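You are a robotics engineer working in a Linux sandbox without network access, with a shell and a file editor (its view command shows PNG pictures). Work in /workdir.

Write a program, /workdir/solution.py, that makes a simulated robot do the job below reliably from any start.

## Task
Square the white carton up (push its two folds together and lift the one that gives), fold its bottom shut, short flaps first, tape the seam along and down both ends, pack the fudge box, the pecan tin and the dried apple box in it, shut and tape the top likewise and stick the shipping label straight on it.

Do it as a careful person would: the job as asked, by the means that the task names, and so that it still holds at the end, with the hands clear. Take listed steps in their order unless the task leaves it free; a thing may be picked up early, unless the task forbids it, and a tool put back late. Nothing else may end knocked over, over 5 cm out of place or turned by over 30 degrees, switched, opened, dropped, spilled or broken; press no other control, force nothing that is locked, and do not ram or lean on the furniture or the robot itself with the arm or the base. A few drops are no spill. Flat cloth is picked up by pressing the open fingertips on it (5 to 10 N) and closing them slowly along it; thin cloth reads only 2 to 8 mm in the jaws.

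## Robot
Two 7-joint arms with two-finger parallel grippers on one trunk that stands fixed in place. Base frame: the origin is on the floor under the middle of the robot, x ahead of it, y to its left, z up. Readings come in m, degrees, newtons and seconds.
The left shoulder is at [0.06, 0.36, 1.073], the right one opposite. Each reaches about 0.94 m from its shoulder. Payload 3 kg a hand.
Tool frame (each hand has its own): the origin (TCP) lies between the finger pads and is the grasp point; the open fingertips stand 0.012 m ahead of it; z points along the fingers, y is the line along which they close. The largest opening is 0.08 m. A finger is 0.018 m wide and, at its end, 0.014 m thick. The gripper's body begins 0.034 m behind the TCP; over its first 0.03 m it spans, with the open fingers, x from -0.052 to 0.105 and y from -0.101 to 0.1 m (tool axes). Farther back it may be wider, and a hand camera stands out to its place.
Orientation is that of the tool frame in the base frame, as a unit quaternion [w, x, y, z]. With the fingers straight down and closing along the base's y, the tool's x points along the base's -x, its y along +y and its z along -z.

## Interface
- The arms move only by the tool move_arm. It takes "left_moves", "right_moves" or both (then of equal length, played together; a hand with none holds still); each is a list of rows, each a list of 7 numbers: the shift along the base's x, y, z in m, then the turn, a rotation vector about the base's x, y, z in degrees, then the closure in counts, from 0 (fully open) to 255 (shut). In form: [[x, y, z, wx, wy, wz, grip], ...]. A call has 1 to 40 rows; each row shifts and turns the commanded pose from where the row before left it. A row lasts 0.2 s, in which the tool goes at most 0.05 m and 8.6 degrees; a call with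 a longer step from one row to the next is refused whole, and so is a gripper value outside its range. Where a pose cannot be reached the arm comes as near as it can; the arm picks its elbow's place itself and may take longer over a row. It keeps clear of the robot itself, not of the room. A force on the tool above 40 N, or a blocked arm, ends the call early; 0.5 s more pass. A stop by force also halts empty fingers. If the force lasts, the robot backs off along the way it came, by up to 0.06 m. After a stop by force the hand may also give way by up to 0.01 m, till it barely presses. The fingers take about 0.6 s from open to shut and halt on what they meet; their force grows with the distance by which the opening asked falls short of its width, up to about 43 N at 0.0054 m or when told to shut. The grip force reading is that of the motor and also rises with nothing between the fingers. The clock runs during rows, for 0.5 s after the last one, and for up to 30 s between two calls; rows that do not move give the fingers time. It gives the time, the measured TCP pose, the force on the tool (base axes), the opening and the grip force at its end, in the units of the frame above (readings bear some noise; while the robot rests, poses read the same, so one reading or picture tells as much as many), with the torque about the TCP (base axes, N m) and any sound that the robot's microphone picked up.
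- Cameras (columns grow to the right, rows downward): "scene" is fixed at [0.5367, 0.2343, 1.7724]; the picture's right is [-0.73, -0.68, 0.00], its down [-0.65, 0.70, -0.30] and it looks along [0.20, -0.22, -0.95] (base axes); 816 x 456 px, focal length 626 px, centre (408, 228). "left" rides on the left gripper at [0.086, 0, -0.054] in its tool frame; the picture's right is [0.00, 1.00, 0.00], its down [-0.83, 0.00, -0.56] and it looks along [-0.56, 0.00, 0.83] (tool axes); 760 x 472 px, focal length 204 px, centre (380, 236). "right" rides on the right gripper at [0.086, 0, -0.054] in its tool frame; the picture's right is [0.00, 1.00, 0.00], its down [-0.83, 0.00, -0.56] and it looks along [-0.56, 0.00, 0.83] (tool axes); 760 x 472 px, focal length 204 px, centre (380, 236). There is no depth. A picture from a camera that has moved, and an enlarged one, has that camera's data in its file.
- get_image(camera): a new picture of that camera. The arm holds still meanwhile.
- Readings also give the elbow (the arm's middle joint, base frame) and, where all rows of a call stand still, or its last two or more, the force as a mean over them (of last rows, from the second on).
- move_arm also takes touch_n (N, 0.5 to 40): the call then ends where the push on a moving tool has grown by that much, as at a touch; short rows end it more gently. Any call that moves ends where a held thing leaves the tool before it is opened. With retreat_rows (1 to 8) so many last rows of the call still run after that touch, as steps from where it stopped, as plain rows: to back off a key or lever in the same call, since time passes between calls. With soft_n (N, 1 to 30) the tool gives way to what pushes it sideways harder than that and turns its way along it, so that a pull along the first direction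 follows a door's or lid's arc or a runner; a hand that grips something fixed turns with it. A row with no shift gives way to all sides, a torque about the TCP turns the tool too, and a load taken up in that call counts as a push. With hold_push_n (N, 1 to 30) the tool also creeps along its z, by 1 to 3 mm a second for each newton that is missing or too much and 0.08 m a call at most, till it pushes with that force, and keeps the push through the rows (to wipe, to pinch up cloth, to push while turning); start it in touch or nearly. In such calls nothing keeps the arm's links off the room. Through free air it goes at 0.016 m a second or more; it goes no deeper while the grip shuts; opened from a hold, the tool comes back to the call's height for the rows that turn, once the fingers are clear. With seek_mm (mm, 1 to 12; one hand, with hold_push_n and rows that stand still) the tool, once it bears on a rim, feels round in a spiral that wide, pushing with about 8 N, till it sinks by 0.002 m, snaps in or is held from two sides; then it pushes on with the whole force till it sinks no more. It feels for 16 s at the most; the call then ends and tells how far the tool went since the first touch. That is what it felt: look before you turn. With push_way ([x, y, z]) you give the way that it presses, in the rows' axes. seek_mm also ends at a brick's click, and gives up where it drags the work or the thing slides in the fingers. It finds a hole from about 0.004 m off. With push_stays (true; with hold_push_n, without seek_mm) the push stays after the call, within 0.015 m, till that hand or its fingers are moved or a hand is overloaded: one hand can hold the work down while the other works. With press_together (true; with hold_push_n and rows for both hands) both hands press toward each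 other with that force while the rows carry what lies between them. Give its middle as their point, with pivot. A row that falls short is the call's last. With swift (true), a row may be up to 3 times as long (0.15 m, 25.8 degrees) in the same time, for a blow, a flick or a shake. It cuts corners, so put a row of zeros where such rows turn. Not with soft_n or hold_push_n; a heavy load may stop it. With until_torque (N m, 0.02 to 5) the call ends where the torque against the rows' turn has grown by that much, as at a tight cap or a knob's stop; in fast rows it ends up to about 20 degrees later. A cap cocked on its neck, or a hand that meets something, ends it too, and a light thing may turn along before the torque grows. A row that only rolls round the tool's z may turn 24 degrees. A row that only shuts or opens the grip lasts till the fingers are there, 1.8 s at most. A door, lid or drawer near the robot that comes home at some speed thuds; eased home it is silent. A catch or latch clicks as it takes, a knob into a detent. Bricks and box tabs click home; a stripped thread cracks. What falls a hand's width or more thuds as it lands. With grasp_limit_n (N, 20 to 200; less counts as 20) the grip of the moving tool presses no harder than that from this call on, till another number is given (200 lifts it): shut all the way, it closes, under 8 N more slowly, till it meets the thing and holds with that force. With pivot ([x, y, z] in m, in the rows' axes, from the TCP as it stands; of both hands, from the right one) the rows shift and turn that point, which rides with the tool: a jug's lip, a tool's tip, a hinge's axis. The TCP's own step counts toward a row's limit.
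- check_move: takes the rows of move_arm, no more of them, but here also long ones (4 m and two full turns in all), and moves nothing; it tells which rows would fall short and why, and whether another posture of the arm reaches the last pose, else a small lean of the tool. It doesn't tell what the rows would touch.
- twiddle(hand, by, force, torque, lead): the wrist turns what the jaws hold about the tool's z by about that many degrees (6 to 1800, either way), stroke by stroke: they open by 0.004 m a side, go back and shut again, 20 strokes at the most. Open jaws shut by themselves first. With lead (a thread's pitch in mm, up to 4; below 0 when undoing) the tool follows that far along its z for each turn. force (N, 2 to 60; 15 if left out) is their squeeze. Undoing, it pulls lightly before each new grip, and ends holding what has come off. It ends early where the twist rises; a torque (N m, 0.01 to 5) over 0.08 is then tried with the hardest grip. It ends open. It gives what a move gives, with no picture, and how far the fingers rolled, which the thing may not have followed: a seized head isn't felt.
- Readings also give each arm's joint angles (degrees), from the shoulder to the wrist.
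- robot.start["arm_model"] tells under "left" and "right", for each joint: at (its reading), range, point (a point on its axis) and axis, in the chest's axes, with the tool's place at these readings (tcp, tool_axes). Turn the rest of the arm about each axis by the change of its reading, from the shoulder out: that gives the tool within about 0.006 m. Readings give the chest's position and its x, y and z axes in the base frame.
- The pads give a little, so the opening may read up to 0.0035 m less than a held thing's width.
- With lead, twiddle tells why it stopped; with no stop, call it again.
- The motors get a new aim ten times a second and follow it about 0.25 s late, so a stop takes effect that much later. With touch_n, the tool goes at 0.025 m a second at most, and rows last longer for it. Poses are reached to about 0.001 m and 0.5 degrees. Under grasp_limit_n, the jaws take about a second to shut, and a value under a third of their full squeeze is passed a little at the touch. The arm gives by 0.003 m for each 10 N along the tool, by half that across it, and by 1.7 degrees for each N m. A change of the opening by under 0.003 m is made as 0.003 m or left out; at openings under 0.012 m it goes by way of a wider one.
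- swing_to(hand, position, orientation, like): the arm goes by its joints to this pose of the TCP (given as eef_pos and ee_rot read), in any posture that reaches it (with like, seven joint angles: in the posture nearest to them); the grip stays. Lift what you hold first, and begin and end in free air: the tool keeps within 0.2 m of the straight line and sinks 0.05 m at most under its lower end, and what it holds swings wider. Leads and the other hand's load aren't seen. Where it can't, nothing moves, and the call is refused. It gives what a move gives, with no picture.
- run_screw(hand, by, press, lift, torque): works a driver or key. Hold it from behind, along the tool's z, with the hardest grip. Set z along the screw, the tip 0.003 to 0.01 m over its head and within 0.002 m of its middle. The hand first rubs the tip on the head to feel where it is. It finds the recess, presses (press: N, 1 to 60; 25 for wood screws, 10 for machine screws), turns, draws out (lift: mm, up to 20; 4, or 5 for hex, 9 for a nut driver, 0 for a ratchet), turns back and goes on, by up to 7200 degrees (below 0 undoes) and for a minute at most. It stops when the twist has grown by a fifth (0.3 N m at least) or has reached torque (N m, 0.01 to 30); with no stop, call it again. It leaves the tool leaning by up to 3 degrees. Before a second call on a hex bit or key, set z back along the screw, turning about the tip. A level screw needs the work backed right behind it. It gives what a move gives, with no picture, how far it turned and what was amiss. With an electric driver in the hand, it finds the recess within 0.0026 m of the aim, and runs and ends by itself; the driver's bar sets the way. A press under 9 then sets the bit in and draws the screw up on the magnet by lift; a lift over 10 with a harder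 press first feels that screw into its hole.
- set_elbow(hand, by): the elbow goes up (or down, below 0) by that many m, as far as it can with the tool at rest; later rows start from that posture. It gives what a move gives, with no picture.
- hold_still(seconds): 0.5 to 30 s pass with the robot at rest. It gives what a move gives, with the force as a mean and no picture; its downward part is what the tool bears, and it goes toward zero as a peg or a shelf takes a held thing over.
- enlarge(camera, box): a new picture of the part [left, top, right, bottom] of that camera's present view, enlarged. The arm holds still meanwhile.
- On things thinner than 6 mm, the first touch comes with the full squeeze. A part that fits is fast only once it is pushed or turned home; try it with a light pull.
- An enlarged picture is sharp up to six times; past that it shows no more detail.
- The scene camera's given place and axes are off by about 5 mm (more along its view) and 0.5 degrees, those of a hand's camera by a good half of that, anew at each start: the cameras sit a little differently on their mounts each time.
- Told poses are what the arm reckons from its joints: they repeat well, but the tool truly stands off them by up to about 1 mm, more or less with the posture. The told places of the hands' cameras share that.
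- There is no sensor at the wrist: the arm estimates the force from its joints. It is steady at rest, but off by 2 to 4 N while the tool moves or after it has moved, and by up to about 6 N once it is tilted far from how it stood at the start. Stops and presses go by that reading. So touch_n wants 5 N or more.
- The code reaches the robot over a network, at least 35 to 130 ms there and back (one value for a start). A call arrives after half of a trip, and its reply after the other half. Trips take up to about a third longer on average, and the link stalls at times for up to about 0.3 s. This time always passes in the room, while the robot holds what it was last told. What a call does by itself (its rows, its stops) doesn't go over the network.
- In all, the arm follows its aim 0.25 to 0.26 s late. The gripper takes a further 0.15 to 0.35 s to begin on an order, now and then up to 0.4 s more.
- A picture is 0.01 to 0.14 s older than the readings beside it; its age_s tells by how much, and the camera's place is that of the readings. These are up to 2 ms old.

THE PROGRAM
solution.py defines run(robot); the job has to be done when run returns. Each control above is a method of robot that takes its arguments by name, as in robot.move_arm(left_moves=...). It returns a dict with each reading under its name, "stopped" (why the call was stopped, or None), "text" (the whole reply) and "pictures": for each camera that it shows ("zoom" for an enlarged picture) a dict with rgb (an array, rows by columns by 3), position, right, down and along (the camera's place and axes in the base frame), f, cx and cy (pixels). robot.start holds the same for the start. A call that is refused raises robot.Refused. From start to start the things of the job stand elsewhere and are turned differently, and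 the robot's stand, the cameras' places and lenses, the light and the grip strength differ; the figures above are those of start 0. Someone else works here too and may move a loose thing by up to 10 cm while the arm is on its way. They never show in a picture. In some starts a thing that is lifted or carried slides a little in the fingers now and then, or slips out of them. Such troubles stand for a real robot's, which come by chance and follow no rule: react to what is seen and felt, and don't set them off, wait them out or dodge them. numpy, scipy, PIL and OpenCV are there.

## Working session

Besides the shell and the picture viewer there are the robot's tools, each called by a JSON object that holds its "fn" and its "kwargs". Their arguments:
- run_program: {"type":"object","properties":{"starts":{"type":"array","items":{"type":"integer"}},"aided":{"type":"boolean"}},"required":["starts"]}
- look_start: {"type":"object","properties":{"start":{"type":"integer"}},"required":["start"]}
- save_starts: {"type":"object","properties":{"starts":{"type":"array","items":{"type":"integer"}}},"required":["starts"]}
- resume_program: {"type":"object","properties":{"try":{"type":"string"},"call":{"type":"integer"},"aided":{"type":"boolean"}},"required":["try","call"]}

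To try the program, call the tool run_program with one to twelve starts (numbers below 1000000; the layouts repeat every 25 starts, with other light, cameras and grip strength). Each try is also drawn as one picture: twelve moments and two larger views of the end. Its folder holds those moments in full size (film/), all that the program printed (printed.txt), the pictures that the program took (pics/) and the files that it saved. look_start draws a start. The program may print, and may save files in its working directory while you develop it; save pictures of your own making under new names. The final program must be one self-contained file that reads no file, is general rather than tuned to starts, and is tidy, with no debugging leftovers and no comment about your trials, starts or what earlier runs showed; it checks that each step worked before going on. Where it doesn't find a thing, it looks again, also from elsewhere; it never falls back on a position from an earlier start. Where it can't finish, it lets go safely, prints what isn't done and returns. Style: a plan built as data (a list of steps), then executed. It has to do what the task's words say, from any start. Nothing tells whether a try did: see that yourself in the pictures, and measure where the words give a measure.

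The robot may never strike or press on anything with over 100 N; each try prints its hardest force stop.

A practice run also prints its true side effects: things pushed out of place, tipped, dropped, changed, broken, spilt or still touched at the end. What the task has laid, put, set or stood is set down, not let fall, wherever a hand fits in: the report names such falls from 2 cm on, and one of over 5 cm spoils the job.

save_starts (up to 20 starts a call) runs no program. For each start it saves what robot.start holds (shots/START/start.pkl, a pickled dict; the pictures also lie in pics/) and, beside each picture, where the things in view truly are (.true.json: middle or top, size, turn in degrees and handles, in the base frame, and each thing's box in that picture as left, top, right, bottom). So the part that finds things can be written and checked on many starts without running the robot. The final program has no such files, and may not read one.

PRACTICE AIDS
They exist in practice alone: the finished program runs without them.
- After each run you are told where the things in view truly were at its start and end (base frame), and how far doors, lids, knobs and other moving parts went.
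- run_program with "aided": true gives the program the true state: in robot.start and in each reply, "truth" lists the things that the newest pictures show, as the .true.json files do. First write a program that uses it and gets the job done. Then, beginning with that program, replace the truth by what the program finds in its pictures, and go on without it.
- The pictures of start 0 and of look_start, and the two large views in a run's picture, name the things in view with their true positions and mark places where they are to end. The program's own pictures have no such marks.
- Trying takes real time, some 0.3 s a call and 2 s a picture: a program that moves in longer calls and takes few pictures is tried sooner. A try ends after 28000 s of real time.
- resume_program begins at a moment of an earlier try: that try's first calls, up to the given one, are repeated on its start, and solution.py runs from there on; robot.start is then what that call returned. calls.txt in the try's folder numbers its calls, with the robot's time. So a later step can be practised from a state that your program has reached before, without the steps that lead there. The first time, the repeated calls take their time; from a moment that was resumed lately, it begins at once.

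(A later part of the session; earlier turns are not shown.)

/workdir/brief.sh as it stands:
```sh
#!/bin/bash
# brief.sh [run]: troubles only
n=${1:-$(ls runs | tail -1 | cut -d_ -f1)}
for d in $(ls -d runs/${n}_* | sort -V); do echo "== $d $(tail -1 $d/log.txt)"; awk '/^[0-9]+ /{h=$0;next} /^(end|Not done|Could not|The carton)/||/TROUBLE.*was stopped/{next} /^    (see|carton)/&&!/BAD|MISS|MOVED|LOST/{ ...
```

```bash
cd /workdir && ls && wc -l src/*.py && W=190 ./brief.sh 069 | head -120
```

```text
__pycache__
brief.sh
crop.py
dev
devk.py
devu.py
fake.sh
last.sh
lay.py
mk.py
mk.sh
mont.py
pic.py
pics
runs
shots
solution.py
src
start0
tab.py
tr.sh
v
   424 src/a_base.py
   530 src/b_see.py
   222 src/c_poses.py
   380 src/d_hand.py
   451 src/e_job.py
    49 src/f_run.py
  2056 total
== runs/069_start124 end @500 949s
== runs/069_start128 end @515 1009s
7 turn the carton round @176 346s
    carton 186 [ 0.636  0.127 90.256] [87 90 90 90 90]  err [-1 1 -0 0 -14 -0 0 -99] [0.69 0.02 0.07] BAD
== runs/069_start130 end @503 944s
1 make room @5 3s
   ! 29 61s mo set_down:1412<transfer:1422 |l p[741 531 54] w21.8 F[-8 -2 31] q[-44 53 33 93 -32 38 -29] 
15 pack the dried apple box @285 535s
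    see 291 dried apple box [-1 0 -0]   MOVED [-35 80] -4
== runs/069_start131 end @801 1476s
1 make room @5 4s
    see 13 pecan tin [3 -1 0]   MOVED [-71 -3] 0
   TROUBLE 100 Trouble('the carton does not slide to where there is room')
1 make room @107 214s
   TROUBLE 143 Trouble('the carton does not slide to where there is room')
8 tape the other half of the bottom @285 553s
   ! 299 576s mo travel:1197<carry:1405 |l p[686 632 209] w0.0 F[2 0 -0] q[-16 26 -14 109 74 42 22] stopped in row 9 (left hand): the held thing left the tool; the commanded pose is now the 
    see 317 tape gun [2 0 -0]  [ 0.007  7.875 -2.625  0.   ] MOVED [3 -140] -73 LOST? c[0.77  0.621 0.769] size[0.307 0.125 0.058]
13 pack the fudge box @408 761s
   ! 415 776s mo take:1392<pack:1947 |l p[522 669 55] w17.0 F[0 2 -1] q[-32 28 -3 131 -19 10 -138] stopped in row 2 (left hand): the held thing left the tool; the commanded pose is now the m
    see 432 fudge box [-1 1 1]  [0. 0. 0. 0.] LOST? c[0.521 0.67  0.758] size[0.1   0.052 0.036]
20 tape the other half of the top @593 1112s
   ! 626 1160s mo travel:1197<carry:1405 |l p[743 647 137] w0.0 F[0 -0 0] q[-47 57 26 66 12 69 50] stopped in row 4 (left hand): the held thing left the tool; the commanded pose is now the m
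    see 643 tape gun [3 -3 -2]  [ 0.008  7.875 -3.5    0.   ] MOVED [-25 19] 18 LOST? c[0.737 0.632 0.769] size[0.307 0.125 0.058]
20 tape the other half of the top @646 1184s
   ! 680 1242s mo travel:1197<carry:1405 |l p[707 576 227] w0.0 F[0 1 0] q[-73 41 54 105 27 41 5] stopped in row 10 (left hand): the held thing left the tool; the commanded pose is now the m
    carton 691 [0.659 0.19  1.79 ] [93 90 90 90 90]  err [3 1 0 -0 -1 -0 -66 0] [0.74 0.03 0.01] BAD
    see 697 tape gun [-1 1 -0]  [0. 0. 0. 0.] MOVED [-34 -120] -59 LOST? c[0.733 0.52  0.769] size[0.307 0.125 0.058]
== runs/069_start132 end @597 1143s
8 tape the other half of the bottom @195 388s
   ! 209 410s mo travel:1197<carry:1405 |l p[776 551 179] w0.0 F[2 2 3] q[14 44 -40 95 83 50 50] stopped in row 7 (left hand): the held thing left the tool; the commanded pose is now the mea
    see 227 tape gun [0 -4 -2]  [0. 0. 0. 0.] MOVED [-55 -63] -24 LOST? c[0.824 0.524 0.769] size[0.307 0.125 0.058]
20 tape the other half of the top @485 931s
   ! 522 1000s mo travel:1197<carry:1405 |l p[708 518 208] w0.0 F[3 2 0] q[2 22 -17 116 98 27 -15] stopped in row 8 (left hand): the held thing left the tool; the commanded pose is now the m
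    see 540 tape gun [2 -0 -1]  [0. 0. 0. 0.] MOVED [-118 -130] -62 LOST? c[0.775 0.467 0.769] size[0.307 0.125 0.058]
== runs/069_start133 end @512 951s
== runs/069_start134 end @506 950s
== runs/069_start136 end @564 1104s
1 make room @5 3s
    see 29 fudge box [-1 0 0]   MOVED [82 -8] 2
20 tape the other half of the top @439 862s
   ! 453 887s mo travel:1197<carry:1405 |l p[786 553 146] w0.0 F[-0 -1 -3] q[9 48 -36 91 85 51 41] stopped in row 7 (left hand): the held thing left the tool; the commanded pose is now the m
== runs/069_start139 end @575 1040s
6 tape one half of the bottom @115 229s
   ! 131 257s sw travel:1197<carry:1405 |l p[662 407 359] w0.0 F[-4 -2 -2] q[-58 -2 46 129 92 44 -62] |r p[650 6 196] w30.5 F[-4 -1 6] q[-8 38 35 102 51 45 64] stopped (left hand): the held 
    see 147 tape gun [-2 -1 -0]  [0. 0. 0. 0.] MOVED [-105 -54] -131 LOST? c[0.76  0.432 0.769] size[0.307 0.125 0.058]
13 pack the fudge box @315 583s
    see 321 fudge box [-1 -1 -1]   MOVED [-81 -53] 1
20 tape the other half of the top @474 884s
   ! 507 935s mo travel:1197<carry:1405 |l p[715 448 225] w0.0 F[0 -2 -1] q[-68 39 58 113 36 34 -7] stopped in row 10 (left hand): the held thing left the tool; the commanded pose is now the
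    see 524 tape gun [-59 -26 -0] BAD [0. 0. 0. 4.] MOVED [-74 -218] -100 LOST? c[0.734 0.286 0.827] size[0.307 0.125 0.058]
20 tape the other half of the top @527 979s
   TROUBLE 542 Trouble("the tape gun can't be tipped over")
20 tape the other half of the top @549 1022s
   TROUBLE 549 Trouble("the tape gun can't be tipped over")
20 tape the other half of the top @556 1026s
   TROUBLE 556 Trouble("the tape gun can't be tipped over")
20 tape the other half of the top @563 1031s
   TROUBLE 563 Trouble("the tape gun can't be tipped over")
20 tape the other half of the top @570 1035s
   TROUBLE 570 Trouble("the tape gun can't be tipped over")
== runs/069_start145 end @510 1061s
== runs/069_start146 end @488 918s
18 tape one half of the top @361 707s
   ! 377 734s mo travel:1197<carry:1405 |l p[790 645 113] w0.0 F[-0 0 0] q[-9 53 -22 78 63 46 82] |r p[652 35 122] w29.6 F[0 2 9] q[-3 46 37 102 66 26 56] stopped in row 4 (left hand): the h
18 tape one half of the top @398 763s
   ! 441 870s mo travel:1197<carry:1405 |l p[763 489 253] w0.0 F[-1 -0 2] q[-11 28 -10 100 77 56 -24] |r p[653 37 122] w30.0 F[1 3 7] q[2 44 31 102 71 29 54] stopped in row 15 (left hand): t
18 tape one half of the top @462 900s
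   TROUBLE 462 Trouble("the tape gun can't be reached")
18 tape one half of the top @469 906s
   TROUBLE 469 Trouble("the tape gun can't be reached")
18 tape one half of the top @476 910s
   TROUBLE 476 Trouble("the tape gun can't be reached")
18 tape one half of the top @483 914s
   TROUBLE 483 Trouble("the tape gun can't be reached")
== runs/069_start148 end @536 1017s
9 lay the carton on its side @223 428s
   ! 224 433s mo lay_down:1706 |l p[624 207 161] w19.6 F[0 1 1] q[-59 54 60 125 75 45 -51] |r p[672 -74 161] w19.9 F[-3 -1 -0] q[-25 53 41 102 71 61 -37] stopped in row 12 (right hand): the 
10 stand it on its bottom @243 459s
   TROUBLE 247 Trouble('the left hand fell short of its aim')
09:14:58
```

```bash
cd /workdir && cat src/d_hand.py
```

```text
# ---------------------------------------------------------------- getting about, looking, and moving loose things

Hold = namedtuple("Hold", "name hand grasp")
NOWHERE = np.empty((0, 3))


class Handling:
    """What the steps of the job have in common."""

    def __init__(self, robot):
        self.rig = Rig(robot)
        self.scene = Scene(self.rig)
        self.station = self.gun_home = self.held = None
        self.lost, self.outcomes, self.views = set(), [], {}

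    def travel(self, place, goals, height=0.28, then=None, direct=False):
        """Take the hands to their goals over the top of everything."""
        paths = {hand: over(place.inverse.pose(self.rig.aim[hand]), goal, height) for hand, goal in goals.items()}
        self.rig.fly(place, paths, then, direct)

    def go_home(self, *hands):
        """Take the hands to where they overlook the carton, elbows out."""
        rig = self.rig
        goals = {hand: self.station.pose(HOME[hand]) for hand in hands}
        goals = {hand: goal for hand, goal in goals.items() if np.linalg.norm(goal.p - rig.aim[hand].p) > 0.002}
        if goals:
            self.travel(BASE, goals, 0.2)
        for hand, goal in goals.items():
            rig.settle(hand, rig.arms[hand].solve(goal, ELBOW_OUT, 60, keep_elbow=True)[0])

    def make_way(self, hand, pose):
        """Take the other hand aside if this one is to come near its half of the table."""
        if hand * self.station.local(pose.p)[1] < 0.1:
            self.travel(BASE, {-hand: SURVEY[-hand].moved((-0.15, -0.2 * hand, 0))})

    def lookouts(self):
        """Ever more pictures of the table, from one place after another."""
        views = []
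        if self.station:
            self.travel(self.station, PEERING)
            views += self.scene.look(*HANDS)
        for shift in (0, (0.05, -0.08, 0), (-0.05, 0.1, 0.05)):
            self.travel(BASE, {hand: pose.moved(shift) for hand, pose in SURVEY.items()})
            views += self.scene.look(*HANDS)
            yield views

    def observe(self, *guesses, hands=HANDS):
        """Look at the carton with free hands and tell how it is, starting from guesses."""
        scene = self.scene
        self.go_home(*hands)
        views = scene.look(*hands)
        if not scene.seek_carton(views, guesses or [scene.carton, *self.outcomes]):
            self.lost.add(CARTON)
            raise Trouble("the carton is not where it should be")
        self.views, self.outcomes = dict(zip(hands, views)), []
        return scene.carton

    # -------- after a mishap

    def let_go(self):
        """Set down what is held and take both hands off the work."""
        rig = self.rig
        for _ in range(3):
            if self.held:
                with suppress(Trouble):
                    rig.grip([self.held.hand], 0)
                    self.set_down(self.scene.things[self.held.name].place)
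        if self.held:
            self.lose()
        for hand in HANDS:
            with suppress(Trouble):
                rig.grip([hand], min(OPEN, rig.opening(hand) + 0.02))
                if rig.aim[hand].p[2] < 0.27:
                    rig.move(BASE, {hand: [rig.aim[hand].backed(0.045)]}, 0.015)
            with suppress(Trouble):
                rig.shift(hand, max(0, 0.3 - rig.aim[hand].p[2]) * Z)

    def lose(self):
        self.lost.add(self.held.name)
        self.held = None

    def recover(self):
        """See how the carton is now, and find what has been lost."""
        scene = self.scene
        if CARTON in self.lost:
            self.search(CARTON, scene.seek_lost_carton)
        elif self.station:
            self.observe()
        for name in list(self.lost):
            self.search(name, partial(scene.seek, name, lost=True))

    def search(self, name, seek):
        if not any(map(seek, self.lookouts())):
            raise Trouble(f"the {name} is not to be found")
        self.lost.remove(name)
        self.observe()

    def sight(self, name, *hands):
        """Look at a thing where it is thought to be and tell how it lies."""
        if not self.scene.seek(name, self.scene.look(*hands)):
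            self.lost.add(name)
            raise Trouble(f"the {name} is not where it should be")
        return self.scene.things[name]

    # -------- choosing grasps and places

    def feasible(self, hand, pose, chart):
        """Whether the hand can take a pose near the table, whose heights the chart gives."""
        return clears(pose, chart) and self.rig.arms[hand].reaches(pose)

    def holds(self, thing, neat):
        """The feasible ways to take a thing, best first. A neat one serves for packing it or taping with it."""
        teams, barred = [[LEFT], [RIGHT]] if thing.name == GUN else [[RIGHT, LEFT]], 0
        if neat and thing.name == GUN:
            teams = [[LEFT]] if self.station.local(thing.pose(GUN_GRASP).p)[1] > 0.1 else []
        elif neat:
            barred = ON_FLAPS * footprint(self.station.point(block((-0.135, 0.135), (-0.2, 0.2), [0])))
            teams = [[hand for hand in teams[0] if self.rig.arms[hand].slack(self.station.pose(packing(0.03 * hand, 0.2, 0))) > 0.008]]
        charts = [np.maximum(self.scene.heights([thing.name], margin), barred) for margin in (0.015, 0.005)[not neat:]]
        return (Hold(thing.name, hand, grasp) for hands, chart, grasp in product(teams, charts, grasps(thing, neat)) for hand in hands
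                if self.feasible(hand, thing.pose(grasp), chart))

    def onward(self, hold, neat, spot):
        """The poses that follow the hover over a thing, which is to be used or set down at the spot."""
        thing = self.scene.things[hold.name]
        pose = thing.pose(hold.grasp)
        if neat and hold.name == GUN:
            return [pose, passing()[0] if thing.stance else self.station.pose(poising(self.scene.carton.rim))]
        return [pose, *over(pose, spot.pose(hold.grasp), 0.1)] if spot else [pose]

    def choose_hold(self, name, neat=False, spot=None):
        """The best way to take a thing that the arm can go through with, if there is one."""
        rig, chart = self.rig, self.scene.heights(but=[name], margin=0)
        for hold in islice(self.holds(self.scene.things[name], neat), 30):
            then = self.onward(hold, neat, spot)
            if ((not spot or self.feasible(hold.hand, then[-1], chart))
                    and rig.route(hold.hand, over(rig.aim[hold.hand], hovering(then[0])), then)[1] < EASY):
                return hold
        return None

    def free_spot(self, hold, room):
        """The nearest place out of the way where a thing can be set down and taken again neatly, or failing that, taken in any way."""
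        (name, hand, grasp), scene, rig = hold, self.scene, self.rig
        thing, arm, room = scene.things[name], rig.arms[hand], [self.station.point(WORK_ROOM), room]
        if name != GUN:
            room.append(hand_points(scene.things[GUN].pose(GUN_GRASP)))
        limit, inland = cv2.erode(ceiling(np.vstack(room)), np.ones((5, 5))), depth(scene.table) > 0.02
        chart, crowded = (scene.heights(but=[name], margin=margin) for margin in (0.01, 0.01 if name == GUN else 0.04))
        spots = [Place(x, y, thing.yaw + turn) for x, y, _ in GRID[::4, ::4][(inland & (crowded == 0) & (limit > 0))[::4, ::4]]
                 for turn in (range(-180, 180, 20) if name == GUN else range(-90, 91, 30))]
        roof = thing.resting(BASE).roof()
        makeshift = None
        for spot in sorted(spots, key=lambda spot: spot.distance(thing) + 0.001 * abs(spot.yaw - thing.yaw)):
            top, pose = spot.point(roof), spot.pose(grasp)
            if (arm.slack(pose) > 0 and cells(inland, top).mean() > 0.93 and not cells(crowded, top).any() and not pokes(top, limit)
                    and self.feasible(hand, pose, chart) and rig.route(hand, [hovering(pose)], [pose], direct=True)[1] < EASY):
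                if any(self.handy(later, spot) for later in self.holds(thing.resting(spot), neat=True)):
                    return spot
                if not makeshift and spot.distance(arm.shoulder) < 0.72 and spot.distance(thing) + 0.001 * abs(spot.yaw - thing.yaw) > 0.08:
                    makeshift = spot
        if not makeshift:
            raise Trouble(f"there is no room for the {name}")
        return makeshift

    def handy(self, hold, spot):
        """Whether the hold is well within reach when the thing lies at the spot, and turned to suit the wrist."""
        arm, pose = self.rig.arms[hold.hand], spot.pose(hold.grasp)
        twist = wrap(bearing(pose.R[:, 0]) - bearing(pose.p - arm.shoulder))
        return arm.slack(pose) > 0.02 and (-85 < twist < -40 if hold.name == GUN else abs(twist - 30 * hold.hand) < 45)

    # -------- taking and setting down

    def approach(self, name, neat=False, spot=None):
        """Come down close over a thing that is seen to lie still, and tell how to take it."""
        rig, things = self.rig, self.scene.things
        for _ in range(4):
            thing, hold = things[name], self.choose_hold(name, neat, spot)
            if not hold:
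                raise Trouble(f"the {name} can't be reached")
            then = self.onward(hold, neat, spot)
            self.make_way(hold.hand, then[0])
            self.travel(BASE, {hold.hand: hovering(then[0])}, then={hold.hand: then})
            if self.lies_still(thing, hold.hand):
                rig.move(things[name], {hold.hand: [hold.grasp.backed(0.025).moved(0.01 * Z)] * 3}, 0.02)
                if self.scene.confirms(name, self.scene.look(hold.hand)):
                    return hold
        raise Trouble(f"the {name} does not stay in its place")

    def lies_still(self, thing, hand):
        seen = self.sight(thing.name, *HANDS if thing.askew else [hand])
        turn = wrap(seen.yaw - thing.yaw, thing.period)
        if seen.stance == thing.stance:
            self.scene.things[thing.name] = seen.turned_to(thing.yaw + turn)
        return seen.stance == thing.stance and seen.place.distance(thing) < 0.012 and abs(turn) < 12

    def check_held(self):
        name, hand, _ = self.held
        if self.rig.opening(hand) < 0.012:
            self.lose()
            raise Trouble(f"the {name} is not in the hand")

    def take(self, hold, neat=True):
        (name, hand, grasp), rig = hold, self.rig
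        thing = self.scene.things[name]
        if name == GUN:
            self.gun_home = self.gun_home or thing.place
        rig.move(thing, {hand: [grasp.backed(0.025), grasp]}, 0.007)
        self.held = hold
        rig.grip([hand], 0, grasp_limit_n=200 if name == GUN else 20)
        self.check_held()
        if neat and abs(rig.opening(hand) - (np.ptp(HANDLE[:, 1]) if name == GUN else thing.size[1])) > 0.015:
            self.lose()
            raise Trouble(f"the {name} is askew in the hand")
        rig.shift(hand, 0.02 * Z, 0.01)

    def carry(self, goal, then=()):
        """Take what is held to a pose of the hand, as low as the things on the way allow."""
        (name, hand, grasp), start = self.held, self.rig.aim[self.held.hand]
        roof, chart = self.scene.things[name].resting(BASE).roof(), self.scene.heights(but=[name], margin=0.02)
        bulk = np.vstack([(np.vstack([roof, roof * (1, 1, 0)]) - grasp.p) @ grasp.R, HAND_POINTS])

        def clear(height):
            ends = [pose.moved(max(0, height - pose.p[2]) * Z) for pose in (start, goal)]
            points = np.vstack([bulk @ pose.R.T + pose.p for pose in ends[:1] + between(*ends)])
            return (points[:, 2] > cells(chart, points) + 0.025).all()

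        self.travel(BASE, {hand: goal.jaws(0)}, next(filter(clear, sweep(0.05, 0.5, 0.01)), 0.5), {hand: then}, direct=name == GUN)
        self.check_held()

    def set_down(self, spot):
        self.check_held()
        (name, hand, grasp), rig = self.held, self.rig
        self.carry(spot.pose(grasp.moved(0.02 * Z)))
        rig.move(spot, {hand: [grasp.jaws(0).moved(0.0015 * Z)]}, 0.005)
        rig.grip([hand], grasp.w)
        self.held, self.scene.things[name] = None, self.scene.things[name].resting(spot)
        rig.move(spot, {hand: [grasp.moved(0.03 * Z), grasp.moved(0.11 * Z)]}, 0.03)

    def transfer(self, name, room=NOWHERE, spot=None):
        """Move a thing to the spot, or else to a handy place outside the room."""
        hold = self.approach(name, spot=spot)
        spot = spot or self.free_spot(hold, room)
        self.take(hold, neat=False)
        self.set_down(spot)
        self.go_home(hold.hand)
        self.go_home(*HANDS)

    def make_handy(self, name, room=NOWHERE):
        """See to it that a thing lies outside the room and can be taken neatly."""
        for _ in range(3):
            if not pokes(self.scene.things[name].roof(), ceiling(room)) and self.choose_hold(name, neat=True):
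                return
            self.uncover(name, room)
            self.transfer(name, room)

    def uncover(self, name, room):
        """Move away the neighbours that bar the way to a thing."""
        scene, thing = self.scene, self.scene.things[name]
        around = thing.place.point(lattice(((-0.12, 0.12), (-0.12, 0.12), (0, 0)), 0.015))
        beside = pokes(scene.carton.place.point(LID), ceiling(around)) and not scene.carton.lying and not scene.carton.holds(thing)
        if beside and not self.choose_hold(name):
            self.slide(self.place_off(thing))
        for other in sorted((scene.things[other] for other in LOOSE if other != name), key=thing.place.distance):
            if (thing.place.distance(other) < 0.2 and not scene.carton.holds(other)
                    and not self.choose_hold(name) and self.choose_hold(other.name)):
                self.transfer(other.name, np.vstack([room, around]))

    # -------- shifting the carton

    def pinch(self, *hands):
        self.rig.grip(hands, 0, grasp_limit_n=200)
        if not all(0.0015 < self.rig.opening(hand) < 0.007 for hand in hands):
            raise Trouble("the flap is not between the fingers")

    def contents(self):
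        return [name for name in GOODS if self.scene.carton.holds(self.scene.things[name])]

    def place_off(self, thing):
        """The place farthest from the thing that the carton can be slid to."""
        carton, chart = self.scene.carton, self.scene.heights(but=[CARTON, *self.contents()], margin=0)
        bare = (chart == 0) & (depth(self.scene.table) > 0.01)
        places = [carton.place.shifted(x, y) for x, y, _ in lattice(((-0.03, 0.09), (-0.15, 0.15), (0, 0)), 0.03)]
        return max((place for place in places
                    if all(cells(bare, carton.place.toward(place, part).point(LID)).all() for part in (0.5, 1))
                    and all(self.feasible(side, place.pose(sliding(side, carton, 0.03, 70)), chart) for side in HANDS)),
                   key=thing.place.distance, default=carton.place)

    def slide(self, goal):
        """Take the standing carton between both hands and slide it to the goal."""
        rig, carton, things = self.rig, self.scene.carton, self.scene.things
        start, contents = carton.place, self.contents()
        way, chart = [start.toward(goal, part) for part in sweep(0, 1, 0.2)], self.scene.heights(but=[CARTON, *contents])
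        tilts = both(lambda side: next((tilt for tilt in (79, 70) if all(
            clears(place.pose(sliding(side, carton, 0.02, tilt)), chart, 0.015) for place in way)), 60))

        def poses(*gaps_and_lifts):
            return both(lambda side: [sliding(side, carton, gap, tilts[side]).moved(lift * Z) for gap, lift in gaps_and_lifts])

        steps, held = ((0.04, 0.07), (0.03, 0.02), (0.01, 0)), poses((-0.007, 0.004))
        self.outcomes = [carton.at(goal)]
        rig.fly(start, poses(steps[0]), poses(*steps), direct=True)
        rig.move(start, poses(*steps), 0.02)
        rig.move(start, poses((0, 0), (-0.007, 0)), 0.004)
        if carton.spread:
            self.pinch(*HANDS)
        rig.move(BASE, both(lambda side: [place.pose(held[side][0]) for place in way]), 0.012)
        rig.move(goal, poses((-0.007, 0), (0, 0)), 0.004)
        rig.grip(HANDS, rig.aim[LEFT].w)
        for name in contents:
            things[name] = things[name].at(goal.shifted(*start.inverse.shifted(*things[name].place)))
        rig.move(goal, poses(*steps[::-1]), 0.02)
        self.observe(carton.at(goal))

    def centre(self):
        """See to it that the standing carton is at the station."""
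        for _ in range(2):
            carton = self.scene.carton
            if self.station.distance(carton) > 0.025 or abs(carton.yaw - self.station.yaw) > 8:
                self.slide(self.station)

    # -------- righting a fallen gun

    def tip_gun_over(self):
        """Tip the gun from its edge onto a side, the proper one if there is room."""
        rig, scene, gun = self.rig, self.scene, self.scene.things[GUN]
        chart, proper = scene.heights(but=[GUN], margin=0.005), sin(GUN_RESTS[gun.stance][0])
        bare = (chart == 0) & (depth(scene.table) > 0.01)
        sides = sorted((proper, -proper), key=lambda side: not cells(bare, gun.place.point(0.11 * side * Y)))
        for side, tilt, turn, hand in product(sides, (20, 40, 60), range(0, 360, 30), HANDS):
            stroke = [gun.pose(Pose(vec(0, side * y, 0.095), rot(Z, turn) @ reaching(tilt), 0)) for y in (-0.06, 0.03)]
            if (all(self.feasible(hand, pose, chart) for pose in stroke) and self.feasible(hand, stroke[0], scene.heights(margin=0))
                    and rig.route(hand, over(rig.aim[hand], stroke[0]), stroke)[1] < EASY):
                self.make_way(hand, stroke[0])
                self.travel(BASE, {hand: stroke[0].moved(0.06 * Z)}, then={hand: stroke})
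                self.lost.add(GUN)
                rig.move(BASE, {hand: stroke}, 0.008)
                self.recover()
                return
        raise Trouble("the tape gun can't be tipped over")

    def roll_gun_over(self):
        """Hold the gun up, and let the right hand roll it round by the end of its handle."""
        rig, gun = self.rig, self.scene.things[GUN]
        left, turn = passing()[0], [passing(roll)[1] for roll in sweep(0, -180, 30)]
        self.make_way(LEFT, left)
        self.take(self.approach(GUN, neat=True))
        self.carry(left)
        self.travel(BASE, {RIGHT: turn[0].backed(0.045).jaws(0.06)}, then={RIGHT: turn})
        rig.move(BASE, {RIGHT: [turn[0].jaws(0.06)]}, 0.015)
        self.lost.add(GUN)
        self.hand_over(LEFT, 0.07)
        rig.move(BASE, {RIGHT: turn})
        rig.move(BASE, {LEFT: [left.jaws(0.06)]}, 0.015)
        self.hand_over(RIGHT, 0.045)
        self.make_way(LEFT, left)
        self.held, self.scene.things[GUN] = Hold(GUN, LEFT, GUN_GRASP), gun._replace(stance=0)
        self.set_down(gun.place.shifted(0, -2 * GUN_GRASP.p[1]))
        self.recover()

    def hand_over(self, giver, distance):
        rig = self.rig
        rig.grip([-giver], 0, grasp_limit_n=200)
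        if rig.opening(-giver) < 0.015:
            raise Trouble("the tape gun is not in the other hand")
        rig.grip([giver], 0.06)
        rig.move(BASE, {giver: [rig.aim[giver].backed(distance)]}, 0.02)

    def ready_gun(self):
        """See to it that the gun lies on its proper side, handy and out of the way."""
        for _ in range(3):
            if self.scene.things[GUN].stance > 1:
                self.tip_gun_over()
                continue
            self.make_handy(GUN, self.station.point(WORK_ROOM))
            if not self.scene.things[GUN].stance:
                return
            self.roll_gun_over()
        raise Trouble("the tape gun does not lie on its proper side")
```

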